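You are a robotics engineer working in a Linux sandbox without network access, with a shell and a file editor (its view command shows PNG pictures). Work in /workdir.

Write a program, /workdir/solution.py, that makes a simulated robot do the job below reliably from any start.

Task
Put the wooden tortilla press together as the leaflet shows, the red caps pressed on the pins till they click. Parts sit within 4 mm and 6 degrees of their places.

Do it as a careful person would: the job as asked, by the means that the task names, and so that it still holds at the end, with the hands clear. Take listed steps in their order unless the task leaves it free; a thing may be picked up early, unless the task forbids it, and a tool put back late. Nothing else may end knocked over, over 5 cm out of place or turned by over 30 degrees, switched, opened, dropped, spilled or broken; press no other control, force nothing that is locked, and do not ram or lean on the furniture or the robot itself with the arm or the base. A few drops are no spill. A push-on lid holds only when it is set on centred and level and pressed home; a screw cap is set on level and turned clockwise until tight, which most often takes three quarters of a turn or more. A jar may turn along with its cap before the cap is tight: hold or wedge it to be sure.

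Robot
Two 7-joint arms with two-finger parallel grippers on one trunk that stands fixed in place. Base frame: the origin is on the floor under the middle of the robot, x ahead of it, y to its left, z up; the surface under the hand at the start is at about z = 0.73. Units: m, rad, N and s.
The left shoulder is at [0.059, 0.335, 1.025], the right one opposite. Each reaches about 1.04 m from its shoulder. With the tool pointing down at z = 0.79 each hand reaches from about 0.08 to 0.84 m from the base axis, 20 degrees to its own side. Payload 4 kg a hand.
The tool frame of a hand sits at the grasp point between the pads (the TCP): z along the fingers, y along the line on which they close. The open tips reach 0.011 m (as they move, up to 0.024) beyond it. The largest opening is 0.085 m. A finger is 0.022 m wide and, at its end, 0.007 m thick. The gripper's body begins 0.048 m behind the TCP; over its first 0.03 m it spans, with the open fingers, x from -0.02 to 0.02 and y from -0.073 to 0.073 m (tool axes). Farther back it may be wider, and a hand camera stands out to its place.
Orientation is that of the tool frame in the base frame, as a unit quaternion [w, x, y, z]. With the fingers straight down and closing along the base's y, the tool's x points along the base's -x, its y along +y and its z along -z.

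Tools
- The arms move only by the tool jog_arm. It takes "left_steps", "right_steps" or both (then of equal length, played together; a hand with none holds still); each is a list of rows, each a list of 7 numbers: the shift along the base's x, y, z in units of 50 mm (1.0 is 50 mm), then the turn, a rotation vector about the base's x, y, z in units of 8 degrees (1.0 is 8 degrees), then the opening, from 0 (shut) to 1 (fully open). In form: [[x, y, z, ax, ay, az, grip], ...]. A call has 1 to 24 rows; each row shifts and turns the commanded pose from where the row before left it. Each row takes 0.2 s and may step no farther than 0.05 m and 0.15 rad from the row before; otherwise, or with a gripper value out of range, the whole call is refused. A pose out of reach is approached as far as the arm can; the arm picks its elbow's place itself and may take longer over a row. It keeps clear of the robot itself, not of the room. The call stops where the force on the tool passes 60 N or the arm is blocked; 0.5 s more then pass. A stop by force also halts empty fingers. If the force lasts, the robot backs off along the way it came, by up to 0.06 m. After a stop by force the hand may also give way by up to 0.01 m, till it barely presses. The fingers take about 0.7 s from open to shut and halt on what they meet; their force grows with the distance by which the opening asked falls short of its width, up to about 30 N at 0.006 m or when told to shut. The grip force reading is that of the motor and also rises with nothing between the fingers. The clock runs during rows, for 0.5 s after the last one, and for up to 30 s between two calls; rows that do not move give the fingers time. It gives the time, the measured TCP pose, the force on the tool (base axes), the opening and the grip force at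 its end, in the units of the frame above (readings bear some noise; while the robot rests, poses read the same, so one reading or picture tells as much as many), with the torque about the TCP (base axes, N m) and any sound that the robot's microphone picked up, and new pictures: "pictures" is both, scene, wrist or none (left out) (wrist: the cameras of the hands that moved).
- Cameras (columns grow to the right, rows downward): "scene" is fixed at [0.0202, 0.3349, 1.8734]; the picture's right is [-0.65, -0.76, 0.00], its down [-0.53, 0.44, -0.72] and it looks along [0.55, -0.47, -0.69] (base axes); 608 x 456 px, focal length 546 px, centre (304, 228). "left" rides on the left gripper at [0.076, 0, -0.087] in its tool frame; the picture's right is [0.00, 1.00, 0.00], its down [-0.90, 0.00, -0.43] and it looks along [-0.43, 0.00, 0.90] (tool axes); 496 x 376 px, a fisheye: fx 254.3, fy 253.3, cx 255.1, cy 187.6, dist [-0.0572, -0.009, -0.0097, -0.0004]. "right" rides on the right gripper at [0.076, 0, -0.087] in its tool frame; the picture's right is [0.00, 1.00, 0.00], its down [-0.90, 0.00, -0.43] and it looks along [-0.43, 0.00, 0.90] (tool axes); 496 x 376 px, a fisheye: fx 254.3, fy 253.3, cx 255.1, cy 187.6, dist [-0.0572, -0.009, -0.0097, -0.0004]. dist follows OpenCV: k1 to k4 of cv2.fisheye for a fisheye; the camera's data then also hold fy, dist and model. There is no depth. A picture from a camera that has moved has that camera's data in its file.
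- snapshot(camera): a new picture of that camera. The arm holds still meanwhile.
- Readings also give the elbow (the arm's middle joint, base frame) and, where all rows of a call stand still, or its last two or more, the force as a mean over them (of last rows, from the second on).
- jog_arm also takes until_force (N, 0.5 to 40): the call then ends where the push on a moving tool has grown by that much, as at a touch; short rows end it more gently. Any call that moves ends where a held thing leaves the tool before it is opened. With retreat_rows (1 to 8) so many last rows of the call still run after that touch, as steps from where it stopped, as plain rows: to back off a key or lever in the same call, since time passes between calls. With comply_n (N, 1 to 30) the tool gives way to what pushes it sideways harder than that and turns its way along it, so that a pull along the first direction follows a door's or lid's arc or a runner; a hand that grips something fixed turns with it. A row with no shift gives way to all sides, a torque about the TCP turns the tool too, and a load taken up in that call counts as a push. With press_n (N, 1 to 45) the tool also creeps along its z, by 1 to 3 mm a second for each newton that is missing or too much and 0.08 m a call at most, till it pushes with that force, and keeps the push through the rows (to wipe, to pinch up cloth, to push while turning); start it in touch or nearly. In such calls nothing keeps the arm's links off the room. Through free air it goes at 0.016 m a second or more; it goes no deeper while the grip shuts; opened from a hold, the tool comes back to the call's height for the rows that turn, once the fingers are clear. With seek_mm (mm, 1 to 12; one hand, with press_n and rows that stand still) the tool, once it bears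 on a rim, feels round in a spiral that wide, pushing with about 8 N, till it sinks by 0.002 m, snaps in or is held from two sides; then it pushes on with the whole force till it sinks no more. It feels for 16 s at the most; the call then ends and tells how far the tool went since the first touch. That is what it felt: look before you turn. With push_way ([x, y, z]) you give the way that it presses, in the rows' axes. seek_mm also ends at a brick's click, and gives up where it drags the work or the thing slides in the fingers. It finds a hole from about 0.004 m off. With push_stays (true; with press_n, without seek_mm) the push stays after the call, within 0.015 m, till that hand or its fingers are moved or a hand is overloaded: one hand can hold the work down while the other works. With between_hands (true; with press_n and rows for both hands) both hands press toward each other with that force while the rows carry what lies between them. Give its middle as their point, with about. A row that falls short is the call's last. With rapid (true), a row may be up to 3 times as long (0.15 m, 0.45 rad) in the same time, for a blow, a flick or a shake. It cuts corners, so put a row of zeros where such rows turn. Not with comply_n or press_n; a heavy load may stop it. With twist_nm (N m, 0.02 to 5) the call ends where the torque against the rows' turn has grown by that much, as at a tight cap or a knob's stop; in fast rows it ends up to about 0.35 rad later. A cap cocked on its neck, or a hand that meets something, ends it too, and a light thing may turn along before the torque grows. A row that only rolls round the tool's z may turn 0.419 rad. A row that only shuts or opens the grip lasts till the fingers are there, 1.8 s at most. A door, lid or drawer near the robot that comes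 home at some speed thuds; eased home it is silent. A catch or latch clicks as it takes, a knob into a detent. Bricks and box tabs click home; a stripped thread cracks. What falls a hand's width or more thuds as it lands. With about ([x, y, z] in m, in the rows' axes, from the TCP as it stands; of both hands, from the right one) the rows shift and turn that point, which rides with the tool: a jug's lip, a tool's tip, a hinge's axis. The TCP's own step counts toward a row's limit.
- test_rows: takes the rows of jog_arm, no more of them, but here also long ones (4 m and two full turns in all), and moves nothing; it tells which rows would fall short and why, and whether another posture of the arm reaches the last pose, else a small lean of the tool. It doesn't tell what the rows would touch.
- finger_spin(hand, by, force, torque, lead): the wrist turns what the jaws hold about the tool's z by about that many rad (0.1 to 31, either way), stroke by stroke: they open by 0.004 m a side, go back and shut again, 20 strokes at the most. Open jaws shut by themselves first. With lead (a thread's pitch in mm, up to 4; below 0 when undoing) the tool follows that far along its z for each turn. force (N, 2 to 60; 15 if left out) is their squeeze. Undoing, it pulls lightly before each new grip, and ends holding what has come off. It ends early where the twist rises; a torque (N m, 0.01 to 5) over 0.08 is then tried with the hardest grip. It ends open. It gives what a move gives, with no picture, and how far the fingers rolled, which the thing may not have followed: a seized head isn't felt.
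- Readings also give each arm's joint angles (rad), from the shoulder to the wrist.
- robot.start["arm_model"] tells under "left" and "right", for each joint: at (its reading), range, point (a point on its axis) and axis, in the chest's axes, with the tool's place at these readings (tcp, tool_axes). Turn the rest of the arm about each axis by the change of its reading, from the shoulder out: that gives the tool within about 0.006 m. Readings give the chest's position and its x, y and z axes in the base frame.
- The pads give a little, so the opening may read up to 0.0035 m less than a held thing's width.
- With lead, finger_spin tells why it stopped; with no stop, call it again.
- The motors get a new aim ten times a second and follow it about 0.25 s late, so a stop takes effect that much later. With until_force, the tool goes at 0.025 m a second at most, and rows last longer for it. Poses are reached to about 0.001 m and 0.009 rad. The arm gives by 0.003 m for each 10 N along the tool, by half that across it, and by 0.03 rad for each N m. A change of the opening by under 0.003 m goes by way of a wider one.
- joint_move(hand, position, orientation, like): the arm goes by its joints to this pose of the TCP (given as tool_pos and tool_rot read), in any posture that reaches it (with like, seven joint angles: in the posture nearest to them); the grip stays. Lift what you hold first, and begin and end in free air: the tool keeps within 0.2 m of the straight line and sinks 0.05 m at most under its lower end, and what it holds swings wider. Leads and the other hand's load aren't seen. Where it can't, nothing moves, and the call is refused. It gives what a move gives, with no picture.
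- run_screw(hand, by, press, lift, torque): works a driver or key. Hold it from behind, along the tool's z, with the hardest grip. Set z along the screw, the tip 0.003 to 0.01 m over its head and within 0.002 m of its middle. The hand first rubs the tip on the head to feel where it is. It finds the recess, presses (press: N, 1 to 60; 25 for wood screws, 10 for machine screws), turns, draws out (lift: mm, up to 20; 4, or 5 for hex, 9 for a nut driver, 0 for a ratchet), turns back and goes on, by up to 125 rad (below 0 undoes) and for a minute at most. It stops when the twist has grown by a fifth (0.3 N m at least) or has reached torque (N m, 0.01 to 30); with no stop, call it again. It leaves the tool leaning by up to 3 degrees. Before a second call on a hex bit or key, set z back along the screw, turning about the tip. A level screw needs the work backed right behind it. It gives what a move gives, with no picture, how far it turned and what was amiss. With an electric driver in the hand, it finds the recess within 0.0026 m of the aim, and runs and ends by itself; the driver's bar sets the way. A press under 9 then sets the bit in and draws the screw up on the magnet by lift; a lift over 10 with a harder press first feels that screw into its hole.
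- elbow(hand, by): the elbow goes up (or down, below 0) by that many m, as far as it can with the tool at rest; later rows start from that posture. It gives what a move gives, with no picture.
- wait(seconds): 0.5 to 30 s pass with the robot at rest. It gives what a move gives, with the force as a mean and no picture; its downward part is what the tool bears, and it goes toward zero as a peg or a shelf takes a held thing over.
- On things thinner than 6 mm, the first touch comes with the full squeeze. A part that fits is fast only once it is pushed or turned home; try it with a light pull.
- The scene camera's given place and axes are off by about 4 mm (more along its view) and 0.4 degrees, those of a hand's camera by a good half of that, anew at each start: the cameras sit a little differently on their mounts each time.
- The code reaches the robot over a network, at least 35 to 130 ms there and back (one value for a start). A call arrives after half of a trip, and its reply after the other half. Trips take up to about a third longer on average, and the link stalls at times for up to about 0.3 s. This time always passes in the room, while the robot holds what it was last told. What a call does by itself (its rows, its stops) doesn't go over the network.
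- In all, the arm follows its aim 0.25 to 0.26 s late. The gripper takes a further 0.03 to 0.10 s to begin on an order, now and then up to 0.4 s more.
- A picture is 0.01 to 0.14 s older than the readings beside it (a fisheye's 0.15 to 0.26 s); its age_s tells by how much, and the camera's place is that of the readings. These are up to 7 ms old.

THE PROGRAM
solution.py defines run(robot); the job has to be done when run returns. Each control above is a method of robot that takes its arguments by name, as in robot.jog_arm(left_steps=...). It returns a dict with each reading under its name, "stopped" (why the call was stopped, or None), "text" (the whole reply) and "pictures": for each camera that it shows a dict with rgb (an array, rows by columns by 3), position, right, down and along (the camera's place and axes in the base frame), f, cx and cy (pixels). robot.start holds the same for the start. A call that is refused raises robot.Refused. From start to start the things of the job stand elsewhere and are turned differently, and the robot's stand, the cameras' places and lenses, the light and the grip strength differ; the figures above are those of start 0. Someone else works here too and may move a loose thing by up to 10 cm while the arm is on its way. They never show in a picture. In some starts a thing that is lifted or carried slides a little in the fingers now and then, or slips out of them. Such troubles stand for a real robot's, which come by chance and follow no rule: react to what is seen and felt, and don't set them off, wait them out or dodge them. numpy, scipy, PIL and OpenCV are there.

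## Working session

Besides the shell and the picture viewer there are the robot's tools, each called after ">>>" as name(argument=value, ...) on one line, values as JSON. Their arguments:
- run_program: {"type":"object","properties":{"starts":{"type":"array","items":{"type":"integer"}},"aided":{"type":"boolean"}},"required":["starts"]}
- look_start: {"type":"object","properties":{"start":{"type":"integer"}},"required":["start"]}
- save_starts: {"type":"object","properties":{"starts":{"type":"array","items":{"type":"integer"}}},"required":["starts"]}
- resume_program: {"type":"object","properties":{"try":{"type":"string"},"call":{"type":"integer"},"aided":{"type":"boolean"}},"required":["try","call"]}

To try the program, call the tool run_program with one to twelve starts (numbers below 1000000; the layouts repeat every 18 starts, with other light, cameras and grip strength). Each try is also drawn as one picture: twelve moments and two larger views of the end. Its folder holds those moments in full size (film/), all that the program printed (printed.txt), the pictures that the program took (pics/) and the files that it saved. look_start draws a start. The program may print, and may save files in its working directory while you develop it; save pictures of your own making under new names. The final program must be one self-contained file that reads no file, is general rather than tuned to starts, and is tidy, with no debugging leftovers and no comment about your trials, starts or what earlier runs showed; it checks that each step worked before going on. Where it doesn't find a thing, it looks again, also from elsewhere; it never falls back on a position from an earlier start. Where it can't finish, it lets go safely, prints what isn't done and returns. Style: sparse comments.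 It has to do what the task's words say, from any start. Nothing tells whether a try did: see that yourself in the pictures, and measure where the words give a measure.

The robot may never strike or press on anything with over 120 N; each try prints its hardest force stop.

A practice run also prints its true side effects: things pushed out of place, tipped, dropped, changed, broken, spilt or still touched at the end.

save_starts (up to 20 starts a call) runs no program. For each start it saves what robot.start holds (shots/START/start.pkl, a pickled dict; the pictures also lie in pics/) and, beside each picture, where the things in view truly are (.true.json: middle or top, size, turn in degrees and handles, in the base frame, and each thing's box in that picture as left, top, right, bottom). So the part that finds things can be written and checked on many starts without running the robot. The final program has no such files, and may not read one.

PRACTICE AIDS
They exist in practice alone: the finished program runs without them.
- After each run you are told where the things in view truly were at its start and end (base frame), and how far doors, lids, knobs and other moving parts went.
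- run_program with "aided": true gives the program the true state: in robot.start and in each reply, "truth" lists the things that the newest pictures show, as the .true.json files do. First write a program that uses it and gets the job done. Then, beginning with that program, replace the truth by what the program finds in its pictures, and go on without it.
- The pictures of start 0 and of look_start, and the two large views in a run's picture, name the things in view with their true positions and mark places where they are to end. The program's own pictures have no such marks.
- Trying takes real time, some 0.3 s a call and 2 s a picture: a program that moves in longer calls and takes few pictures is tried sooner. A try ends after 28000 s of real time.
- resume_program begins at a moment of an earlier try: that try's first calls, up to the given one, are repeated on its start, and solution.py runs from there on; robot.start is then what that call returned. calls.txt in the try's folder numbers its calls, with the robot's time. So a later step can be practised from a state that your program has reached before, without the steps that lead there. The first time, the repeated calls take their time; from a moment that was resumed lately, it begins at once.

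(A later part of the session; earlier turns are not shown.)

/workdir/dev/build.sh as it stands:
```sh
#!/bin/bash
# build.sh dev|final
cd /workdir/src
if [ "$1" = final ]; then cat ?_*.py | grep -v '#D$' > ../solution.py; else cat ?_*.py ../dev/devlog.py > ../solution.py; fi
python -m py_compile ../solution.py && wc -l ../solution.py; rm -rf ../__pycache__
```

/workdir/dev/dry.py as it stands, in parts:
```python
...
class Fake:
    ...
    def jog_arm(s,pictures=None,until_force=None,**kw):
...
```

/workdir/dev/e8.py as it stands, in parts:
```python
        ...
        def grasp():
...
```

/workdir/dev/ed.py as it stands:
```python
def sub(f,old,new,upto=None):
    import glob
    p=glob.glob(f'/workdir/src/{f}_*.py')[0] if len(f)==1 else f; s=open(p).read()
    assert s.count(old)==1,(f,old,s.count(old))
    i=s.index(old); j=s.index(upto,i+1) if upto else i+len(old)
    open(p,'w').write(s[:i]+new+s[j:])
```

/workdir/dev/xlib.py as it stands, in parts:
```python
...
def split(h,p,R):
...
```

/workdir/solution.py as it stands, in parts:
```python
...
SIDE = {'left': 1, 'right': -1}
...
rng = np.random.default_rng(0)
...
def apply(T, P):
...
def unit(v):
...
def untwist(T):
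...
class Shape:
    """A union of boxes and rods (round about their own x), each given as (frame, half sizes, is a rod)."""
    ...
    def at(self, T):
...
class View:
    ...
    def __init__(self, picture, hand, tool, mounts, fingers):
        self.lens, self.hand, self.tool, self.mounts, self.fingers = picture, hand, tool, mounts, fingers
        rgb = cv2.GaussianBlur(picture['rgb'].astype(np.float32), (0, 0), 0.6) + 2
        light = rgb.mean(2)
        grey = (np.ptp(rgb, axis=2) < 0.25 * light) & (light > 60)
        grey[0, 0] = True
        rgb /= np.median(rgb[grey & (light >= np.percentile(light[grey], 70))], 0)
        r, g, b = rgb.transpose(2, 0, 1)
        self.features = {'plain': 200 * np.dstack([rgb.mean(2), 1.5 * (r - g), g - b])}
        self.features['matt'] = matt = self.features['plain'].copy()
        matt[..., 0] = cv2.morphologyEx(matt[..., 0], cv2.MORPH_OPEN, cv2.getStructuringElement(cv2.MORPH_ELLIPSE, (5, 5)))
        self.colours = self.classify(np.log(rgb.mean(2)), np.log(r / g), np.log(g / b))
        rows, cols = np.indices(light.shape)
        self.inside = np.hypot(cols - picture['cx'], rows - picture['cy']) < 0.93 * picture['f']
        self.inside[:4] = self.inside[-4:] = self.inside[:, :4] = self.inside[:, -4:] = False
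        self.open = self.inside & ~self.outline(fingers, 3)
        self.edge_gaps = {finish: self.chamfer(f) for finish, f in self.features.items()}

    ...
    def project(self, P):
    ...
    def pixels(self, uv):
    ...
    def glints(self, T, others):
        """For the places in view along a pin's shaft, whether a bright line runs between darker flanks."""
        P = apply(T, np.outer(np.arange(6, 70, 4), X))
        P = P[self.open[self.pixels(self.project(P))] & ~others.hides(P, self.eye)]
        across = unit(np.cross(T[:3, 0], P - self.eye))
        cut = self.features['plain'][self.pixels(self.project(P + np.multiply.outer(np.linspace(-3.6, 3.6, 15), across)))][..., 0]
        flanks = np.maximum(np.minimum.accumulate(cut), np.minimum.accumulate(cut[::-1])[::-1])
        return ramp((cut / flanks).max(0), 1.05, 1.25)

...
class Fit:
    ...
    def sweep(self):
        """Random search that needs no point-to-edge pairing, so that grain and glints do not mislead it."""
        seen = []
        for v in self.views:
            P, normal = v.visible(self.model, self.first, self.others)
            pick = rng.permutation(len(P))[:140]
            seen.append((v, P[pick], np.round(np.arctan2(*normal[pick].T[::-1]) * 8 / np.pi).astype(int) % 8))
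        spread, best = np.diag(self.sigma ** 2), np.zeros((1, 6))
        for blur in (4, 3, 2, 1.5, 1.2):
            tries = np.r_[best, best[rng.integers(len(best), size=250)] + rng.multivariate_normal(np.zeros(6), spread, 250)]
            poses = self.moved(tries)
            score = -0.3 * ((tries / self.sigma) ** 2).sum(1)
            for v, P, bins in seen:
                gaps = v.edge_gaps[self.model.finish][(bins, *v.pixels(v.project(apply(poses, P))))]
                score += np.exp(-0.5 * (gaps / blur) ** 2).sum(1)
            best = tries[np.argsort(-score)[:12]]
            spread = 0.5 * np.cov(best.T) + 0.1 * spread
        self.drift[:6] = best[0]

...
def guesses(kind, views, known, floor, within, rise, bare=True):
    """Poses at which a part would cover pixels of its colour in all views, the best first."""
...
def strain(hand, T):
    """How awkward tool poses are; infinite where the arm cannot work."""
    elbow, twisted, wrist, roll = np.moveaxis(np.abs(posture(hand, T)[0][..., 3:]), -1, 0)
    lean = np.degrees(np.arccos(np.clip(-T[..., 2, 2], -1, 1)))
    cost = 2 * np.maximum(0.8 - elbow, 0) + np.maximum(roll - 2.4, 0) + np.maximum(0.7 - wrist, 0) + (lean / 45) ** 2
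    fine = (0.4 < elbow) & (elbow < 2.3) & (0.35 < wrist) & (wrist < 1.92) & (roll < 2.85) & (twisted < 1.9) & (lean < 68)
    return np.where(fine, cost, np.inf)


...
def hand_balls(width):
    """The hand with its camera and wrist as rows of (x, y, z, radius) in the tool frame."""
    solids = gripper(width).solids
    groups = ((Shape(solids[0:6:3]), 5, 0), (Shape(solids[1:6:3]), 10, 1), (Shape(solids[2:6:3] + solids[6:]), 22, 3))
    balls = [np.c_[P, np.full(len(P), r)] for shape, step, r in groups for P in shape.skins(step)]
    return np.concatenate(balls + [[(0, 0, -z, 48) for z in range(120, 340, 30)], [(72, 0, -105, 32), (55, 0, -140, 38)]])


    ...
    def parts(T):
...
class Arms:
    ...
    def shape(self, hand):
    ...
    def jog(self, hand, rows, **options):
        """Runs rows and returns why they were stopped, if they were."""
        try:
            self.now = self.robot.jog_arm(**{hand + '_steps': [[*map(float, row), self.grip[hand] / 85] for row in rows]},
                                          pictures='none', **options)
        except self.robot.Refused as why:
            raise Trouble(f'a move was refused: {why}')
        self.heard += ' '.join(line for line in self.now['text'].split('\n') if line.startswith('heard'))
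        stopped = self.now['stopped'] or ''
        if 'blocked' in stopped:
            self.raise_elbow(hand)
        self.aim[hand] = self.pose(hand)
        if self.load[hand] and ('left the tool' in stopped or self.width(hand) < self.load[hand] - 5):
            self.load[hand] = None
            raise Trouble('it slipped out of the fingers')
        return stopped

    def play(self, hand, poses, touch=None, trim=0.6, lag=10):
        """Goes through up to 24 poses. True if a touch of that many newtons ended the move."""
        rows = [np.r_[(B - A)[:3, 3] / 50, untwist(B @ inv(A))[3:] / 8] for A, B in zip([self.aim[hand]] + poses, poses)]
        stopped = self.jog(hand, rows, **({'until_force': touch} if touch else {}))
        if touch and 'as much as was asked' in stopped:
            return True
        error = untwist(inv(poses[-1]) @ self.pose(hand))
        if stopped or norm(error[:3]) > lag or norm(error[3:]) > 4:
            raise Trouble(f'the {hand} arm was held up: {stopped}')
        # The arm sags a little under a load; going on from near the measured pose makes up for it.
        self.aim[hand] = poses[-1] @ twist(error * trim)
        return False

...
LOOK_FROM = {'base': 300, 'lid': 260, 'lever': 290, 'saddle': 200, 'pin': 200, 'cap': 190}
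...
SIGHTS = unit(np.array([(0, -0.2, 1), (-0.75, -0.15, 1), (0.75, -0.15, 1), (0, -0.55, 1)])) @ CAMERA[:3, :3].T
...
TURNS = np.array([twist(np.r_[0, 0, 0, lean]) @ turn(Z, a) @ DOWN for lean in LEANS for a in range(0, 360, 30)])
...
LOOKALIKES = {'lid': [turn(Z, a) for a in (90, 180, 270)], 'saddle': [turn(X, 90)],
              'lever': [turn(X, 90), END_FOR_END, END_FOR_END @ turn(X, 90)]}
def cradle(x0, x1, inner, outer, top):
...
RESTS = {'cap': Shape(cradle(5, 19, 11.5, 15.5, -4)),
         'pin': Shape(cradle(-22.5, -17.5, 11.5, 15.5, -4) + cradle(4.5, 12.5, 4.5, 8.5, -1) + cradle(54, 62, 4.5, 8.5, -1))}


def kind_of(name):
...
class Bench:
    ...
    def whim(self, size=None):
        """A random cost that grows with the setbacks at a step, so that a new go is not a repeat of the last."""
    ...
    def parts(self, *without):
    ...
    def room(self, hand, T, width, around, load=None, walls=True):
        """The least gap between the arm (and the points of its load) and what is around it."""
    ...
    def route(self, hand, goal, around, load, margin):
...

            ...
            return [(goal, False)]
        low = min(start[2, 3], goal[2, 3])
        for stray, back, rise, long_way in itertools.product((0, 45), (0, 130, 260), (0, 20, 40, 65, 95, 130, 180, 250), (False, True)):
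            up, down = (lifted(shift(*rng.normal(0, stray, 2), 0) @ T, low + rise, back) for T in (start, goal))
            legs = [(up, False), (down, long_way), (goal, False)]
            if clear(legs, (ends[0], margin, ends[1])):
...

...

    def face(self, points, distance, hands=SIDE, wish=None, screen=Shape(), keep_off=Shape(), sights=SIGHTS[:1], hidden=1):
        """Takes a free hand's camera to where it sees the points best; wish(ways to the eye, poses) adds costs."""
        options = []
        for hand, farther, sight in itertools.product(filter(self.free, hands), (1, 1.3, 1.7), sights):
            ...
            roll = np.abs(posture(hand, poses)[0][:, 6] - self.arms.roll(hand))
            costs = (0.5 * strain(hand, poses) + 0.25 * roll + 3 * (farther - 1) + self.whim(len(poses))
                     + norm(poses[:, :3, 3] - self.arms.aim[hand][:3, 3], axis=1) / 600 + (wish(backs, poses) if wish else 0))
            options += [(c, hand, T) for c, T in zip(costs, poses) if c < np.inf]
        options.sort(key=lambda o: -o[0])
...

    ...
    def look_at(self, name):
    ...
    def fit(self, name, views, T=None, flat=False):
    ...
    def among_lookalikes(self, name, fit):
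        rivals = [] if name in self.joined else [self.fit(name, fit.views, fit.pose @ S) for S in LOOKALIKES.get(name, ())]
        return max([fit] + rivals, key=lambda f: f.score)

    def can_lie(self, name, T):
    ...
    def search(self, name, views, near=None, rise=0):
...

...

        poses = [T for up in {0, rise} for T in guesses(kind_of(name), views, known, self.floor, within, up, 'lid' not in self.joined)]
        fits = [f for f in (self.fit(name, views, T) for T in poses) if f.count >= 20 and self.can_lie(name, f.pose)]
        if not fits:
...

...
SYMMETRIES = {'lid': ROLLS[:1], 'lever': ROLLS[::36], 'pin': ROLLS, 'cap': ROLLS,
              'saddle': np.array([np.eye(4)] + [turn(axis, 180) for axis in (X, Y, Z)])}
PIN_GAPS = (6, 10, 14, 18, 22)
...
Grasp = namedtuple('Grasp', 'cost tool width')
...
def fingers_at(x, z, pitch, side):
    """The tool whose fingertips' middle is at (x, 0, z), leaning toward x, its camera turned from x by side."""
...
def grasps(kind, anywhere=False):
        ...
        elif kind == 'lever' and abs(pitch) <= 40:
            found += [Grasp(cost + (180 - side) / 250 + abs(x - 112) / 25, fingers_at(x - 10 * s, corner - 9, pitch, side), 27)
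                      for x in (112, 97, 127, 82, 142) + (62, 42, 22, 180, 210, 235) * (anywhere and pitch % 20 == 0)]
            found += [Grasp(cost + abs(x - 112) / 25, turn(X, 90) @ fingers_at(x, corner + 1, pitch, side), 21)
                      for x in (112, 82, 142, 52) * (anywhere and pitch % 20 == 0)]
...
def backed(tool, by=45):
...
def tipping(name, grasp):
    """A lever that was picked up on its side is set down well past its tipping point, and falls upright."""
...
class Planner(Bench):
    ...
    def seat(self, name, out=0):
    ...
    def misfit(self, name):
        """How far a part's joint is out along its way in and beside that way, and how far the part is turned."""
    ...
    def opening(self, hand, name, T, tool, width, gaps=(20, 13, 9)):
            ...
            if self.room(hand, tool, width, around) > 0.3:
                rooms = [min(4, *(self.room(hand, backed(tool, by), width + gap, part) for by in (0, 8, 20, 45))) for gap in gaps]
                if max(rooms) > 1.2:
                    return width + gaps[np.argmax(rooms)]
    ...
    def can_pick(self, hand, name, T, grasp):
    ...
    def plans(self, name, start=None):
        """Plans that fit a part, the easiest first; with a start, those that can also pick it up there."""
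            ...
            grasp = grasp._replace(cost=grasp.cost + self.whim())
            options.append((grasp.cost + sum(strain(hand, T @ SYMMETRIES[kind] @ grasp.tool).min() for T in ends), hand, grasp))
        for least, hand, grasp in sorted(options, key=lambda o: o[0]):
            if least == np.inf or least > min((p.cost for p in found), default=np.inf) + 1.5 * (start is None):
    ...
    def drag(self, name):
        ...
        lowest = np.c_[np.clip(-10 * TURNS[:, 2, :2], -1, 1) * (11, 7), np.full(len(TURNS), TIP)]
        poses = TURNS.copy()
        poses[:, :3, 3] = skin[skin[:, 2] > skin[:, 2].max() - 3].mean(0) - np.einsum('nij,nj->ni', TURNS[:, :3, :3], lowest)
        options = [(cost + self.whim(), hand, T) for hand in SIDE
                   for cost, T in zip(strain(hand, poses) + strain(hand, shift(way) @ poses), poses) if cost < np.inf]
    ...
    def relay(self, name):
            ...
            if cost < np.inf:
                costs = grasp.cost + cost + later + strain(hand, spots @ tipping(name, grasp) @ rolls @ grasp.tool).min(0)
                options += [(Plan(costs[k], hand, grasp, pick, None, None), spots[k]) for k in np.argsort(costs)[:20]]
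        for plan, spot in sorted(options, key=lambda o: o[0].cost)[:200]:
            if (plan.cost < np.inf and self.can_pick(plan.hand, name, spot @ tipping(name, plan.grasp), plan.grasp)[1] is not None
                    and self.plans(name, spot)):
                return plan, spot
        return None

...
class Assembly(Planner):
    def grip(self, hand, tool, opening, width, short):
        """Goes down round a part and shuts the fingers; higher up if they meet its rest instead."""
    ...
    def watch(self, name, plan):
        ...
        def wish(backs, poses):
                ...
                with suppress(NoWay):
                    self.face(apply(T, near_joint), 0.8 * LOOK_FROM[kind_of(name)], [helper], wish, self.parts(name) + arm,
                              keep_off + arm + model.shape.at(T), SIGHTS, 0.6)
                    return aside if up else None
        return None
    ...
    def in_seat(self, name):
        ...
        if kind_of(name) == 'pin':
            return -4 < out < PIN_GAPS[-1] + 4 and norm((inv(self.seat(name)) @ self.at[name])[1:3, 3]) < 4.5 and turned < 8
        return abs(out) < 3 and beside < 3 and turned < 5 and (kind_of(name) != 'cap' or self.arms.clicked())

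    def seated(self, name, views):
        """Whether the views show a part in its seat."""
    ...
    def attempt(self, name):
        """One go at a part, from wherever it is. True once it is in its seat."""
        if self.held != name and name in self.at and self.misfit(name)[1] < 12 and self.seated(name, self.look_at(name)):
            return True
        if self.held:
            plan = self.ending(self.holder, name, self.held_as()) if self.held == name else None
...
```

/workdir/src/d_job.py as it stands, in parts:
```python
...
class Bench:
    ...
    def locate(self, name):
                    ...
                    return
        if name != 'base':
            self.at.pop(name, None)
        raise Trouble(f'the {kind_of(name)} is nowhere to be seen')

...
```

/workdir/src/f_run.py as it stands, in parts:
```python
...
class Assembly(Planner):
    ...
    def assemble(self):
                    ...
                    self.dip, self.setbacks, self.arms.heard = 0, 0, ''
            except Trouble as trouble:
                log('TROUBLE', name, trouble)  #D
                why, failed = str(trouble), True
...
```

```bash
cd /workdir; cp -r src dev/old/src_033pre; cat > /tmp/e.py <<'EOF'
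exec(open('/workdir/dev/ed.py').read())
sub('b', """        matt[..., 0] = cv2.morphologyEx(matt[..., 0], cv2.MORPH_OPEN, cv2.getStructuringElement(cv2.MORPH_ELLIPSE, (5, 5)))
""", """        disc = cv2.getStructuringElement(cv2.MORPH_ELLIPSE, (5, 5))
        matt[..., 0] = cv2.morphologyEx(matt[..., 0], cv2.MORPH_OPEN, disc)
""")
sub('b', """        across = unit(np.cross(T[:3, 0], P - self.eye))
        cut = self.features['plain'][self.pixels(self.project(P + np.multiply.outer(np.linspace(-3.6, 3.6, 15), across)))][..., 0]
""", """        across = np.multiply.outer(np.linspace(-3.6, 3.6, 15), unit(np.cross(T[:3, 0], P - self.eye)))
        cut = self.features['plain'][self.pixels(self.project(P + across))][..., 0]
""")
sub('b', """            tries = np.r_[best, best[rng.integers(len(best), size=250)] + rng.multivariate_normal(np.zeros(6), spread, 250)]
""", """            parents = best[rng.integers(len(best), size=250)]
            tries = np.r_[best, parents + rng.multivariate_normal(np.zeros(6), spread, 250)]
""")
sub('c', """    fine = (0.4 < elbow) & (elbow < 2.3) & (0.35 < wrist) & (wrist < 1.92) & (roll < 2.85) & (twisted < 1.9) & (lean < 68)
    return np.where(fine, cost, np.inf)
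""", """    bent = (0.4 < elbow) & (elbow < 2.3) & (0.35 < wrist) & (wrist < 1.92)
    return np.where(bent & (roll < 2.85) & (twisted < 1.9) & (lean < 68), cost, np.inf)
""")
sub('c', """    return np.concatenate(balls + [[(0, 0, -z, 48) for z in range(120, 340, 30)], [(72, 0, -105, 32), (55, 0, -140, 38)]])
""", """    wrist, camera = [(0, 0, -z, 48) for z in range(120, 340, 30)], [(72, 0, -105, 32), (55, 0, -140, 38)]
    return np.concatenate(balls + [wrist, camera])
""")
sub('c', """        try:
            self.now = self.robot.jog_arm(**{hand + '_steps': [[*map(float, row), self.grip[hand] / 85] for row in rows]},
                                          pictures='none', **options)
""", """        steps = [[*map(float, row), self.grip[hand] / 85] for row in rows]
        try:
            self.now = self.robot.jog_arm(**{hand + '_steps': steps}, pictures='none', **options)
""")
sub('c', """        rows = [np.r_[(B - A)[:3, 3] / 50, untwist(B @ inv(A))[3:] / 8] for A, B in zip([self.aim[hand]] + poses, poses)]
""", """        steps = zip([self.aim[hand]] + poses, poses)
        rows = [np.r_[(B - A)[:3, 3] / 50, untwist(B @ inv(A))[3:] / 8] for A, B in steps]
""")
sub('d', """         'pin': Shape(cradle(-22.5, -17.5, 11.5, 15.5, -4) + cradle(4.5, 12.5, 4.5, 8.5, -1) + cradle(54, 62, 4.5, 8.5, -1))}
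""", """         'pin': Shape(cradle(-22.5, -17.5, 11.5, 15.5, -4)
                      + cradle(4.5, 12.5, 4.5, 8.5, -1) + cradle(54, 62, 4.5, 8.5, -1))}
""")
sub('d', """        low = min(start[2, 3], goal[2, 3])
        for stray, back, rise, long_way in itertools.product((0, 45), (0, 130, 260), (0, 20, 40, 65, 95, 130, 180, 250), (False, True)):
""", """        low, rises = min(start[2, 3], goal[2, 3]), (0, 20, 40, 65, 95, 130, 180, 250)
        for stray, back, rise, long_way in itertools.product((0, 45), (0, 130, 260), rises, (False, True)):
""")
sub('d', """    def face(self, points, distance, hands=SIDE, wish=None, screen=Shape(), keep_off=Shape(), sights=SIGHTS[:1], hidden=1):
""", """    def face(self, points, distance, hands=SIDE, wish=None, screen=Shape(), keep_off=Shape(), sights=SIGHTS[:1],
             hidden=1):
""")
sub('d', """            costs = (0.5 * strain(hand, poses) + 0.25 * roll + 3 * (farther - 1) + self.whim(len(poses))
                     + norm(poses[:, :3, 3] - self.arms.aim[hand][:3, 3], axis=1) / 600 + (wish(backs, poses) if wish else 0))
""", """            trip = norm(poses[:, :3, 3] - self.arms.aim[hand][:3, 3], axis=1)
            costs = (0.5 * strain(hand, poses) + 0.25 * roll + 3 * (farther - 1) + self.whim(len(poses))
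                     + trip / 600 + (wish(backs, poses) if wish else 0))
""")
sub('d', """        rivals = [] if name in self.joined else [self.fit(name, fit.views, fit.pose @ S) for S in LOOKALIKES.get(name, ())]
        return max([fit] + rivals, key=lambda f: f.score)
""", """        turns = () if name in self.joined else LOOKALIKES.get(name, ())
        return max([fit] + [self.fit(name, fit.views, fit.pose @ S) for S in turns], key=lambda f: f.score)
""")
sub('d', """        poses = [T for up in {0, rise} for T in guesses(kind_of(name), views, known, self.floor, within, up, 'lid' not in self.joined)]
""", """        bare = 'lid' not in self.joined
        poses = [T for up in {0, rise} for T in guesses(kind_of(name), views, known, self.floor, within, up, bare)]
""")
sub('e', """            found += [Grasp(cost + (180 - side) / 250 + abs(x - 112) / 25, fingers_at(x - 10 * s, corner - 9, pitch, side), 27)
""", """            found += [Grasp(cost + (180 - side) / 250 + abs(x - 112) / 25,
                            fingers_at(x - 10 * s, corner - 9, pitch, side), 27)
""")
sub('e', """                rooms = [min(4, *(self.room(hand, backed(tool, by), width + gap, part) for by in (0, 8, 20, 45))) for gap in gaps]
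""", """                way_in = [backed(tool, by) for by in (0, 8, 20, 45)]
                rooms = [min(4, *(self.room(hand, W, width + gap, part) for W in way_in)) for gap in gaps]
""")
sub('e', """            options.append((grasp.cost + sum(strain(hand, T @ SYMMETRIES[kind] @ grasp.tool).min() for T in ends), hand, grasp))
""", """            least = sum(strain(hand, T @ SYMMETRIES[kind] @ grasp.tool).min() for T in ends)
            options.append((grasp.cost + least, hand, grasp))
""")
sub('e', """        poses = TURNS.copy()
        poses[:, :3, 3] = skin[skin[:, 2] > skin[:, 2].max() - 3].mean(0) - np.einsum('nij,nj->ni', TURNS[:, :3, :3], lowest)
""", """        poses, top = TURNS.copy(), skin[skin[:, 2] > skin[:, 2].max() - 3].mean(0)
        poses[:, :3, 3] = top - np.einsum('nij,nj->ni', TURNS[:, :3, :3], lowest)
""")
sub('e', """                costs = grasp.cost + cost + later + strain(hand, spots @ tipping(name, grasp) @ rolls @ grasp.tool).min(0)
""", """                laying = strain(hand, spots @ tipping(name, grasp) @ rolls @ grasp.tool).min(0)
                costs = grasp.cost + cost + later + laying
""")
sub('e', """            if (plan.cost < np.inf and self.can_pick(plan.hand, name, spot @ tipping(name, plan.grasp), plan.grasp)[1] is not None
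                    and self.plans(name, spot)):
                return plan, spot
""", """            T = spot @ tipping(name, plan.grasp)
            if plan.cost + self.can_pick(plan.hand, name, T, plan.grasp)[0] < np.inf and self.plans(name, spot):
                return plan, spot
""")
sub('f', """                    self.face(apply(T, near_joint), 0.8 * LOOK_FROM[kind_of(name)], [helper], wish, self.parts(name) + arm,
                              keep_off + arm + model.shape.at(T), SIGHTS, 0.6)
""", """                    self.face(apply(T, near_joint), 0.8 * LOOK_FROM[kind_of(name)], [helper], wish,
                              self.parts(name) + arm, keep_off + arm + model.shape.at(T), SIGHTS, 0.6)
""")
sub('f', """            return -4 < out < PIN_GAPS[-1] + 4 and norm((inv(self.seat(name)) @ self.at[name])[1:3, 3]) < 4.5 and turned < 8
""", """            head = (inv(self.seat(name)) @ self.at[name])[1:3, 3]
            return -4 < out < PIN_GAPS[-1] + 4 and norm(head) < 4.5 and turned < 8
""")
sub('f', """        if self.held != name and name in self.at and self.misfit(name)[1] < 12 and self.seated(name, self.look_at(name)):
            return True
""", """        near_seat = self.held != name and name in self.at and self.misfit(name)[1] < 12
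        if near_seat and self.seated(name, self.look_at(name)):
            return True
""")
EOF
python /tmp/e.py; bash dev/build.sh final; grep -n '.\{121,\}' solution.py; grep -n 'log(\|#D\|open(\|pickle\|truth\|print(' solution.py; python - <<'EOF'
import ast, re, collections
src = open('/workdir/solution.py').read()
tree = ast.parse(src)
names = collections.Counter(re.findall(r'[A-Za-z_]\w*', src))
for n in ast.walk(tree):
    if isinstance(n, (ast.FunctionDef, ast.ClassDef)) and names[n.name] < 2: print('unused def', n.name)
    if isinstance(n, ast.Name) and isinstance(n.ctx, ast.Store) and names[n.id] < 2: print('unused name', n.id, n.lineno)
    if isinstance(n, ast.Attribute) and isinstance(n.ctx, ast.Store) and names[n.attr] < 2: print('unused attr', n.attr, n.lineno)
# locals never read
for f in ast.walk(tree):
    if isinstance(f, ast.FunctionDef):
        st = {n.id for n in ast.walk(f) if isinstance(n, ast.Name) and isinstance(n.ctx, ast.Store)} | {a.arg for a in f.args.args}
        ld = {n.id for n in ast.walk(f) if isinstance(n, ast.Name) and isinstance(n.ctx, ast.Load)}
        if st - ld - {'_', 'self'}: print(f.name, st - ld)
print(len(src.split('\n')), 'lines;', len(re.findall(r'#', src)), 'hash comments;', src.count('"""')//2, 'docstrings')
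EOF
```

```text
1773 ../solution.py
272:        self.colours = self.classify(np.log(rgb.mean(2)), np.log(r / g), np.log(g / b))
1772:        print(f'Not done: {why}. Still to fit: {", ".join(n for n in STEPS if n not in job.joined) or "nothing"}.')
unused def run
unused def __add__
1774 lines; 17 hash comments; 86 docstrings
```

```bash
cd /workdir; cat > /tmp/e.py <<'EOF'
exec(open('/workdir/dev/ed.py').read())
sub('d', """        if name != 'base':
            self.at.pop(name, None)
""", """        if name != 'base' and name not in self.joined:
            self.at.pop(name, None)
""")
sub('f', """            except Trouble as trouble:
""", """            except (Trouble, np.linalg.LinAlgError) as trouble:
""")
EOF
python /tmp/e.py; bash dev/build.sh dev; cat dev/sum.sh; ls -d */032_start213 032_start213 2>/dev/null; ls $(ls -d */032_start213 032_start213 2>/dev/null | head -1); df -h /workdir | tail -1
```

```text
1881 ../solution.py
#!/bin/bash
# sum.sh RUNNO : one line a start
for d in /workdir/runs/$1_start*; do echo "${d##*_start}: $(grep -E "TROUBLE|DONE|relay| end |blocked|thud" $d/log.txt | sed -E 's/^([0-9]+) [0-9]+s DONE ([a-z]+) ?([12]?).*/\2\3@\1/; s/^([0-9]+) [0-9]+s TROUBLE ([a-z]+) ?([12]?) /[\1 /; s/^([0-9]+) [0-9]+s relay.*/relay@\1/; s/^[0-9]+ ([0-9]+s) end real ([0-9]+s).*/END \1/; s/ the / /g; s/is not where it was/moved/' | cut -c1-70 | sed -E 's/^(\[.*)/\1]/' | tr '\n' ' ')"; done
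runs/032_start213
calls.txt
film
film.png
fits.pkl
log.txt
pics
printed.txt
rec.pkl
solution.py
state_cap1.pkl
state_cap2.pkl
state_lever.pkl
state_lid.pkl
state_pin1.pkl
state_pin2.pkl
state_saddle.pkl
/dev/vda        252G  3.3G   78G   5% /
```

>>> run_program(starts=[306,307,308,309,310,311,312,313,314,315,316,317])

```text
start 306: the program ran to its end; ended at 616 s after 318 calls; force stops 0; side effects: none; picture: runs/033_start306/film.png
truly, at the start (base frame, m): wooden press base middle [0.666, -0.024, 0.797], turned -81.0 degrees; wooden press lid middle [0.753, 0.265, 0.765], turned -121.0 degrees; iron saddle middle [0.69, 0.115, 0.752], turned -90.0 degrees; dark press lever middle [0.722, -0.17, 0.762], turned -90.0 degrees; hinge pin middle [0.805, -0.287, 0.762], turned -5.0 degrees; hinge pin middle [0.745, -0.287, 0.762], turned -5.0 degrees; red pin cap middle [0.674, -0.285, 0.762], turned 0.0 degrees; red pin cap middle [0.614, -0.285, 0.762], turned 0.0 degrees; dial middle [0.64, -0.71, 0.948], turned to 0.0 degrees (shut 0.0, open 355.0); kitchen timer middle [0.64, -0.71, 0.917], turned -100.0 degrees; white prep board middle [0.72, -0.025, 0.746], turned -90.0 degrees
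truly, at the end (base frame, m): wooden press base middle [0.666, -0.024, 0.797], turned -81.0 degrees; wooden press lid middle [0.693, -0.02, 0.793], turned -81.0 degrees; iron saddle middle [0.682, -0.022, 0.814], turned -81.0 degrees; dark press lever middle [0.667, -0.024, 0.836], turned -81.0 degrees; hinge pin middle [0.552, -0.038, 0.836], turned -171.0 degrees; hinge pin middle [0.779, -0.002, 0.787], turned 9.0 degrees; red pin cap middle [0.559, -0.085, 0.836], turned 9.0 degrees; red pin cap middle [0.787, -0.049, 0.787], turned 9.0 degrees
truly, parts that move: dial turns from 0 (shut) to 355 (open) degrees: 0 at the start, 0 to 0 on the way, 0 at the end

start 307: the program ran to its end; ended at 683 s after 330 calls; force stops 0; side effects: none; picture: runs/033_start307/film.png
truly, at the start (base frame, m): wooden press base middle [0.491, 0.09, 0.796], turned 2.0 degrees; wooden press lid middle [0.53, 0.411, 0.765], turned 38.0 degrees; iron saddle middle [0.641, 0.2, 0.752], turned 119.0 degrees; dark press lever middle [0.617, -0.096, 0.762], turned -89.0 degrees; hinge pin middle [0.703, -0.211, 0.762], turned -4.0 degrees; hinge pin middle [0.643, -0.212, 0.762], turned -4.0 degrees; red pin cap middle [0.572, -0.212, 0.762], turned 1.0 degrees; red pin cap middle [0.512, -0.213, 0.762], turned 1.0 degrees; white prep board middle [0.612, 0.049, 0.746], turned -89.0 degrees
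truly, at the end (base frame, m): wooden press base middle [0.491, 0.091, 0.796], turned 1.0 degrees; wooden press lid middle [0.492, 0.118, 0.791], turned 1.0 degrees; iron saddle middle [0.492, 0.107, 0.812], turned 1.0 degrees; dark press lever middle [0.49, 0.093, 0.834], turned 2.0 degrees; hinge pin middle [0.485, 0.206, 0.785], turned -65.0 degrees; hinge pin middle [0.489, -0.024, 0.834], turned 68.0 degrees; red pin cap middle [0.536, -0.023, 0.835], turned 81.0 degrees; red pin cap middle [0.533, 0.207, 0.786], turned 89.0 degrees; dial middle [0.54, -0.66, 0.948], turned to 0.0 degrees (shut 0.0, open 355.0); kitchen timer middle [0.54, -0.66, 0.917], turned -100.0 degrees
truly, parts that move: dial turns from 0 (shut) to 355 (open) degrees: 0 at the start, 0 to 0 on the way, 0 at the end

start 308: the program ran to its end; ended at 652 s after 342 calls; force stops 0; side effects: none; picture: runs/033_start308/film.png
truly, at the start (base frame, m): wooden press base middle [0.61, 0.128, 0.797], turned -90.0 degrees; wooden press lid middle [0.658, 0.474, 0.765], turned -14.0 degrees; iron saddle middle [0.639, 0.27, 0.752], turned 16.0 degrees; dark press lever middle [0.558, 0.0, 0.762], turned -88.0 degrees; hinge pin middle [0.697, -0.133, 0.762], turned -5.0 degrees; hinge pin middle [0.637, -0.134, 0.762], turned -5.0 degrees; red pin cap middle [0.566, -0.132, 0.762], turned 0.0 degrees; red pin cap middle [0.506, -0.132, 0.762], turned 0.0 degrees; white prep board middle [0.61, 0.128, 0.746], turned -90.0 degrees; dial middle [0.54, -0.51, 0.948], turned to 0.0 degrees (shut 0.0, open 355.0); kitchen timer middle [0.54, -0.51, 0.917], turned -100.0 degrees
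truly, at the end (base frame, m): wooden press base middle [0.61, 0.128, 0.797], turned -90.0 degrees; wooden press lid middle [0.638, 0.128, 0.793], turned -90.0 degrees; iron saddle middle [0.627, 0.128, 0.814], turned 90.0 degrees; dark press lever middle [0.612, 0.129, 0.836], turned -90.0 degrees; hinge pin middle [0.725, 0.133, 0.787], turned -179.0 degrees; hinge pin middle [0.495, 0.132, 0.836], turned -180.0 degrees; red pin cap middle [0.726, 0.085, 0.787], turned 0.0 degrees; red pin cap middle [0.495, 0.084, 0.836], turned 0.0 degrees; dial middle [0.54, -0.51, 0.948], turned to 0.0 degrees (shut 0.0, open 355.0); kitchen timer middle [0.54, -0.51, 0.917], turned -100.0 degrees
truly, parts that move: dial turns from 0 (shut) to 355 (open) degrees: 0 at the start, 0 to 0 on the way, 0 at the end

start 309: the program ran to its end; ended at 691 s after 348 calls; force stops 0; side effects: none; picture: runs/033_start309/film.png
truly, at the start (base frame, m): wooden press base middle [0.709, 0.105, 0.797], turned -89.0 degrees; wooden press lid middle [0.719, 0.423, 0.765], turned -37.0 degrees; iron saddle middle [0.691, 0.251, 0.752], turned -111.0 degrees; dark press lever middle [0.609, -0.042, 0.759], turned -99.0 degrees; hinge pin middle [0.799, -0.155, 0.762], turned -4.0 degrees; hinge pin middle [0.739, -0.157, 0.762], turned -4.0 degrees; red pin cap middle [0.668, -0.156, 0.762], turned 1.0 degrees; red pin cap middle [0.608, -0.157, 0.762], turned 1.0 degrees; dial middle [0.64, -0.56, 0.948], turned to 0.0 degrees (shut 0.0, open 355.0); kitchen timer middle [0.64, -0.56, 0.917], turned -100.0 degrees
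truly, at the end (base frame, m): wooden press base middle [0.708, 0.105, 0.797], turned -89.0 degrees; wooden press lid middle [0.736, 0.104, 0.793], turned -89.0 degrees; iron saddle middle [0.725, 0.104, 0.814], turned -89.0 degrees; dark press lever middle [0.71, 0.105, 0.836], turned -89.0 degrees; hinge pin middle [0.593, 0.107, 0.836], turned -179.0 degrees; hinge pin middle [0.823, 0.111, 0.787], turned -179.0 degrees; red pin cap middle [0.824, 0.063, 0.787], turned 1.0 degrees; red pin cap middle [0.594, 0.059, 0.836], turned -179.0 degrees; dial middle [0.64, -0.56, 0.948], turned to 0.0 degrees (shut 0.0, open 355.0); kitchen timer middle [0.64, -0.56, 0.917], turned -100.0 degrees
truly, parts that move: dial turns from 0 (shut) to 355 (open) degrees: 0 at the start, 0 to 0 on the way, 0 at the end

start 310: the program ran to its end; ended at 678 s after 324 calls; force stops 0; side effects: none; picture: runs/033_start310/film.png
truly, at the start (base frame, m): wooden press base middle [0.543, 0.12, 0.797], turned -90.0 degrees; wooden press lid middle [0.627, 0.458, 0.765], turned 103.0 degrees; iron saddle middle [0.738, 0.25, 0.752], turned 162.0 degrees; dark press lever middle [0.499, -0.032, 0.757], turned -106.0 degrees; hinge pin middle [0.702, -0.163, 0.762], turned -10.0 degrees; hinge pin middle [0.642, -0.157, 0.762], turned -10.0 degrees; red pin cap middle [0.572, -0.149, 0.762], turned -5.0 degrees; red pin cap middle [0.512, -0.144, 0.762], turned -5.0 degrees; white prep board middle [0.64, 0.106, 0.746], turned -95.0 degrees; dial middle [0.59, -0.51, 0.948], turned to 0.0 degrees (shut 0.0, open 355.0); kitchen timer middle [0.59, -0.51, 0.917], turned -100.0 degrees
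truly, at the end (base frame, m): wooden press base middle [0.543, 0.12, 0.797], turned -90.0 degrees; wooden press lid middle [0.569, 0.12, 0.793], turned -91.0 degrees; iron saddle middle [0.558, 0.12, 0.814], turned 89.0 degrees; dark press lever middle [0.544, 0.12, 0.836], turned -90.0 degrees; hinge pin middle [0.428, 0.124, 0.836], turned 180.0 degrees; hinge pin middle [0.658, 0.124, 0.787], turned 0.0 degrees; red pin cap middle [0.428, 0.077, 0.836], turned 0.0 degrees; red pin cap middle [0.658, 0.076, 0.787], turned 0.0 degrees; dial middle [0.59, -0.51, 0.948], turned to 0.0 degrees (shut 0.0, open 355.0); kitchen timer middle [0.59, -0.51, 0.917], turned -100.0 degrees
truly, parts that move: dial turns from 0 (shut) to 355 (open) degrees: 0 at the start, 0 to 0 on the way, 0 at the end

start 311: the program ran to its end; ended at 907 s after 449 calls; force stops 0; side effects: none; picture: runs/033_start311/film.png
truly, at the start (base frame, m): wooden press base middle [0.664, 0.073, 0.797], turned -89.0 degrees; wooden press lid middle [0.651, 0.405, 0.765], turned 19.0 degrees; iron saddle middle [0.603, 0.234, 0.752], turned -35.0 degrees; dark press lever middle [0.477, -0.062, 0.754], turned -99.0 degrees; hinge pin middle [0.752, -0.188, 0.762], turned -5.0 degrees; hinge pin middle [0.692, -0.189, 0.762], turned -5.0 degrees; red pin cap middle [0.621, -0.187, 0.762], turned 1.0 degrees; red pin cap middle [0.561, -0.188, 0.762], turned 1.0 degrees; white prep board middle [0.664, 0.073, 0.746], turned -89.0 degrees; dial middle [0.59, -0.61, 0.948], turned to 0.0 degrees (shut 0.0, open 355.0); kitchen timer middle [0.59, -0.61, 0.917], turned -100.0 degrees
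truly, at the end (base frame, m): wooden press base middle [0.663, 0.074, 0.797], turned -90.0 degrees; wooden press lid middle [0.691, 0.075, 0.793], turned -90.0 degrees; iron saddle middle [0.68, 0.075, 0.814], turned -90.0 degrees; dark press lever middle [0.665, 0.073, 0.836], turned -90.0 degrees; hinge pin middle [0.779, 0.078, 0.787], turned -180.0 degrees; hinge pin middle [0.549, 0.077, 0.836], turned 0.0 degrees; red pin cap middle [0.779, 0.031, 0.787], turned 0.0 degrees; red pin cap middle [0.549, 0.03, 0.836], turned 0.0 degrees; dial middle [0.59, -0.61, 0.948], turned to 0.0 degrees (shut 0.0, open 355.0); kitchen timer middle [0.59, -0.61, 0.917], turned -100.0 degrees
truly, parts that move: dial turns from 0 (shut) to 355 (open) degrees: 0 at the start, 0 to 0 on the way, 0 at the end

start 312: the program ran to its end; ended at 672 s after 338 calls; force stops 0; side effects: none; picture: runs/033_start312/film.png
truly, at the start (base frame, m): wooden press base middle [0.653, 0.024, 0.797], turned -91.0 degrees; wooden press lid middle [0.652, 0.384, 0.765], turned 92.0 degrees; iron saddle middle [0.564, 0.171, 0.752], turned -57.0 degrees; dark press lever middle [0.652, -0.121, 0.762], turned -91.0 degrees; hinge pin middle [0.733, -0.24, 0.762], turned -7.0 degrees; hinge pin middle [0.673, -0.239, 0.762], turned -7.0 degrees; red pin cap middle [0.602, -0.235, 0.762], turned -1.0 degrees; red pin cap middle [0.542, -0.234, 0.762], turned -1.0 degrees; white prep board middle [0.653, 0.024, 0.746], turned -91.0 degrees
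truly, at the end (base frame, m): wooden press base middle [0.653, 0.024, 0.797], turned -91.0 degrees; wooden press lid middle [0.681, 0.023, 0.793], turned -91.0 degrees; iron saddle middle [0.669, 0.024, 0.814], turned -91.0 degrees; dark press lever middle [0.655, 0.024, 0.836], turned -91.0 degrees; hinge pin middle [0.768, 0.025, 0.787], turned -1.0 degrees; hinge pin middle [0.538, 0.031, 0.836], turned -1.0 degrees; red pin cap middle [0.768, -0.022, 0.787], turned -1.0 degrees; red pin cap middle [0.537, -0.016, 0.836], turned -1.0 degrees; dial middle [0.59, -0.61, 0.948], turned to 0.0 degrees (shut 0.0, open 355.0); kitchen timer middle [0.59, -0.61, 0.917], turned -100.0 degrees
truly, parts that move: dial turns from 0 (shut) to 355 (open) degrees: 0 at the start, 0 to 0 on the way, 0 at the end; kitchen scale tare button slides from 0 (shut) to 2 (open) mm: -0 at the start, -0 to -0 on the way, -0 at the end

start 313: the program ran to its end; ended at 709 s after 356 calls; force stops 0; side effects: none; picture: runs/033_start313/film.png
truly, at the start (base frame, m): wooden press base middle [0.712, 0.03, 0.797], turned -90.0 degrees; wooden press lid middle [0.667, 0.357, 0.765], turned 162.0 degrees; iron saddle middle [0.723, 0.164, 0.752], turned 69.0 degrees; dark press lever middle [0.51, -0.203, 0.744], turned -8.0 degrees; hinge pin middle [0.797, -0.232, 0.762], turned -6.0 degrees; hinge pin middle [0.737, -0.232, 0.762], turned -6.0 degrees; red pin cap middle [0.666, -0.23, 0.762], turned 0.0 degrees; red pin cap middle [0.606, -0.23, 0.762], turned 0.0 degrees; white prep board middle [0.712, 0.03, 0.746], turned -90.0 degrees; dial middle [0.64, -0.66, 0.948], turned to 0.0 degrees (shut 0.0, open 355.0)
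truly, at the end (base frame, m): wooden press base middle [0.712, 0.03, 0.797], turned -90.0 degrees; wooden press lid middle [0.739, 0.03, 0.793], turned -90.0 degrees; iron saddle middle [0.727, 0.03, 0.814], turned 90.0 degrees; dark press lever middle [0.714, 0.03, 0.836], turned -90.0 degrees; hinge pin middle [0.597, 0.034, 0.836], turned -1.0 degrees; hinge pin middle [0.827, 0.034, 0.787], turned 0.0 degrees; red pin cap middle [0.827, -0.014, 0.787], turned 0.0 degrees; red pin cap middle [0.597, -0.013, 0.836], turned 0.0 degrees
truly, parts that move: dial turns from 0 (shut) to 355 (open) degrees: 0 at the start, 0 to 0 on the way, 0 at the end

start 314: the program ran to its end; ended at 767 s after 378 calls; force stops 0; side effects: none; picture: runs/033_start314/film.png
truly, at the start (base frame, m): wooden press base middle [0.705, -0.032, 0.797], turned -91.0 degrees; wooden press lid middle [0.728, 0.298, 0.765], turned 144.0 degrees; iron saddle middle [0.7, 0.113, 0.752], turned 142.0 degrees; dark press lever middle [0.703, -0.177, 0.762], turned -91.0 degrees; hinge pin middle [0.783, -0.296, 0.762], turned -7.0 degrees; hinge pin middle [0.724, -0.294, 0.762], turned -7.0 degrees; red pin cap middle [0.653, -0.29, 0.762], turned -1.0 degrees; red pin cap middle [0.593, -0.289, 0.762], turned -1.0 degrees; dial middle [0.64, -0.71, 0.948], turned to 0.0 degrees (shut 0.0, open 355.0); kitchen timer middle [0.64, -0.71, 0.917], turned -100.0 degrees; white prep board middle [0.705, -0.032, 0.746], turned -91.0 degrees
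truly, at the end (base frame, m): wooden press base middle [0.704, -0.032, 0.797], turned -91.0 degrees; wooden press lid middle [0.731, -0.033, 0.793], turned -91.0 degrees; iron saddle middle [0.72, -0.032, 0.814], turned 89.0 degrees; dark press lever middle [0.706, -0.032, 0.836], turned -91.0 degrees; hinge pin middle [0.819, -0.031, 0.787], turned -1.0 degrees; hinge pin middle [0.589, -0.025, 0.836], turned 179.0 degrees; red pin cap middle [0.818, -0.078, 0.787], turned -1.0 degrees; red pin cap middle [0.588, -0.073, 0.836], turned -1.0 degrees
truly, parts that move: dial turns from 0 (shut) to 355 (open) degrees: 0 at the start, 0 to 0 on the way, 0 at the end

start 315: the program ran to its end; ended at 764 s after 386 calls; force stops 0; side effects: none; picture: runs/033_start315/film.png
truly, at the start (base frame, m): wooden press base middle [0.702, -0.05, 0.797], turned -91.0 degrees; wooden press lid middle [0.701, 0.263, 0.765], turned -132.0 degrees; iron saddle middle [0.752, 0.074, 0.752], turned -81.0 degrees; dark press lever middle [0.702, -0.195, 0.762], turned -91.0 degrees; hinge pin middle [0.784, -0.313, 0.762], turned -6.0 degrees; hinge pin middle [0.724, -0.312, 0.762], turned -6.0 degrees; red pin cap middle [0.653, -0.309, 0.762], turned -1.0 degrees; red pin cap middle [0.593, -0.308, 0.762], turned -1.0 degrees; dial middle [0.64, -0.71, 0.948], turned to 0.0 degrees (shut 0.0, open 355.0); kitchen timer middle [0.64, -0.71, 0.917], turned -100.0 degrees
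truly, at the end (base frame, m): wooden press base middle [0.702, -0.05, 0.797], turned -91.0 degrees; wooden press lid middle [0.729, -0.05, 0.793], turned -91.0 degrees; iron saddle middle [0.718, -0.049, 0.814], turned -91.0 degrees; dark press lever middle [0.703, -0.05, 0.836], turned -90.0 degrees; hinge pin middle [0.817, -0.047, 0.787], turned -1.0 degrees; hinge pin middle [0.587, -0.044, 0.836], turned 179.0 degrees; red pin cap middle [0.816, -0.095, 0.787], turned -1.0 degrees; red pin cap middle [0.586, -0.092, 0.836], turned -1.0 degrees
truly, parts that move: dial turns from 0 (shut) to 355 (open) degrees: 0 at the start, 0 to 0 on the way, 0 at the end

start 316: the program ran to its end; ended at 659 s after 338 calls; force stops 0; side effects: none; picture: runs/033_start316/film.png
truly, at the start (base frame, m): wooden press base middle [0.657, 0.178, 0.797], turned -92.0 degrees; wooden press lid middle [0.588, 0.5, 0.765], turned -171.0 degrees; iron saddle middle [0.54, 0.31, 0.752], turned 37.0 degrees; dark press lever middle [0.655, 0.033, 0.762], turned -92.0 degrees; hinge pin middle [0.735, -0.086, 0.762], turned -7.0 degrees; hinge pin middle [0.675, -0.084, 0.762], turned -7.0 degrees; red pin cap middle [0.604, -0.08, 0.762], turned -2.0 degrees; red pin cap middle [0.544, -0.079, 0.762], turned -2.0 degrees; dial middle [0.59, -0.51, 0.948], turned to 0.0 degrees (shut 0.0, open 355.0); kitchen timer middle [0.59, -0.51, 0.917], turned -100.0 degrees; white prep board middle [0.657, 0.178, 0.746], turned -92.0 degrees
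truly, at the end (base frame, m): wooden press base middle [0.657, 0.178, 0.797], turned -92.0 degrees; wooden press lid middle [0.684, 0.177, 0.793], turned -92.0 degrees; iron saddle middle [0.673, 0.177, 0.814], turned 88.0 degrees; dark press lever middle [0.659, 0.177, 0.836], turned -92.0 degrees; hinge pin middle [0.772, 0.179, 0.787], turned 178.0 degrees; hinge pin middle [0.542, 0.186, 0.836], turned 179.0 degrees; red pin cap middle [0.771, 0.131, 0.787], turned -2.0 degrees; red pin cap middle [0.541, 0.138, 0.836], turned -2.0 degrees; dial middle [0.59, -0.51, 0.948], turned to 0.0 degrees (shut 0.0, open 355.0); kitchen timer middle [0.59, -0.51, 0.917], turned -100.0 degrees
truly, parts that move: dial turns from 0 (shut) to 355 (open) degrees: 0 at the start, 0 to 0 on the way, 0 at the end

start 317: the program ran to its end; ended at 872 s after 458 calls; force stops 0; side effects: none; picture: runs/033_start317/film.png
truly, at the start (base frame, m): wooden press base middle [0.718, 0.168, 0.797], turned -91.0 degrees; wooden press lid middle [0.735, 0.504, 0.765], turned 150.0 degrees; iron saddle middle [0.591, 0.304, 0.752], turned -157.0 degrees; dark press lever middle [0.718, 0.023, 0.762], turned -91.0 degrees; hinge pin middle [0.8, -0.094, 0.762], turned -6.0 degrees; hinge pin middle [0.74, -0.094, 0.762], turned -6.0 degrees; red pin cap middle [0.669, -0.091, 0.762], turned -1.0 degrees; red pin cap middle [0.609, -0.091, 0.762], turned -1.0 degrees; white prep board middle [0.718, 0.168, 0.746], turned -91.0 degrees; dial middle [0.64, -0.51, 0.948], turned to 0.0 degrees (shut 0.0, open 355.0); kitchen timer middle [0.64, -0.51, 0.917], turned -100.0 degrees
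truly, at the end (base frame, m): wooden press base middle [0.718, 0.169, 0.797], turned -91.0 degrees; wooden press lid middle [0.745, 0.168, 0.793], turned -91.0 degrees; iron saddle middle [0.734, 0.169, 0.814], turned 89.0 degrees; dark press lever middle [0.719, 0.169, 0.836], turned -91.0 degrees; hinge pin middle [0.603, 0.175, 0.836], turned 179.0 degrees; hinge pin middle [0.833, 0.171, 0.787], turned -1.0 degrees; red pin cap middle [0.602, 0.128, 0.836], turned -1.0 degrees; red pin cap middle [0.832, 0.123, 0.787], turned -1.0 degrees; dial middle [0.64, -0.51, 0.948], turned to 0.0 degrees (shut 0.0, open 355.0); kitchen timer middle [0.64, -0.51, 0.917], turned -100.0 degrees
truly, parts that move: dial turns from 0 (shut) to 355 (open) degrees: 0 at the start, 0 to 0 on the way, 0 at the end
```

```bash
cd /workdir; bash dev/sum.sh 033; grep -c snap runs/033_start*/log.txt | tr '\n' ' '; grep -h "lid off" runs/033_start*/log.txt | awk '{print $NF}' | tr '\n' ' '; cat runs/033_start*/printed.txt; grep -h "heard" runs/033_start*/log.txt | grep -v "snap" | head; head -5 runs/033_start307/calls.txt; grep -c -i "snap" runs/033_start307/calls.txt; grep -i "heard\|stopped" runs/033_start307/calls.txt | head -5
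```

```text
306: lid@61 pin1@112 cap1@148 saddle@177 lever@215 pin2@266 cap2@307 END 616s 
307: lid@64 pin1@119 cap1@157 saddle@200 lever@235 pin2@282 cap2@320 END 683s 
308: lid@57 pin1@110 cap1@156 saddle@193 [212 lever moved] lever@245 pin2@288 cap2@330 END 652s 
309: lid@59 pin1@136 cap1@174 saddle@207 lever@258 pin2@299 cap2@338 END 691s 
310: lid@60 pin1@109 cap1@149 saddle@179 lever@210 pin2@266 cap2@311 END 678s 
311: lid@62 pin1@114 cap1@155 saddle@186 [224 lever has slid too far in fingers] [259 lever moved] [291 lever moved] lever@351 pin2@390 cap2@436 END 907s 
312: lid@59 pin1@118 cap1@165 saddle@200 lever@234 pin2@283 cap2@326 END 672s 
313: lid@66 pin1@133 cap1@174 saddle@208 lever@249 pin2@295 cap2@344 END 709s 
314: relay@35 lid@93 pin1@143 cap1@184 saddle@220 lever@274 pin2@318 cap2@366 END 767s 
315: lid@63 pin1@115 cap1@156 saddle@193 [208 lever moved] relay@227 lever@281 pin2@328 cap2@374 END 764s 
316: lid@68 pin1@123 cap1@163 saddle@200 lever@234 pin2@291 cap2@330 END 660s 
317: [48 lid moved] relay@70 lid@131 pin1@209 cap1@254 saddle@292 lever@331 pin2@394 cap2@444 END 872s 
runs/033_start306/log.txt:2 runs/033_start307/log.txt:2 runs/033_start308/log.txt:2 runs/033_start309/log.txt:2 runs/033_start310/log.txt:2 runs/033_start311/log.txt:2 runs/033_start312/log.txt:2 runs/033_start313/log.txt:2 runs/033_start314/log.txt:2 runs/033_start315/log.txt:2 runs/033_start316/log.txt:2 runs/033_start317/log.txt:2 -0.3 -1.1 -1.0 -0.3 0.1 1.8 0.1 -0.1 0.4 0.9 -0.3 -0.7 1 4.0 s jog_arm
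2 4.0 s snapshot
3 8.3 s jog_arm
4 8.3 s snapshot
5 11.6 s jog_arm
73
```

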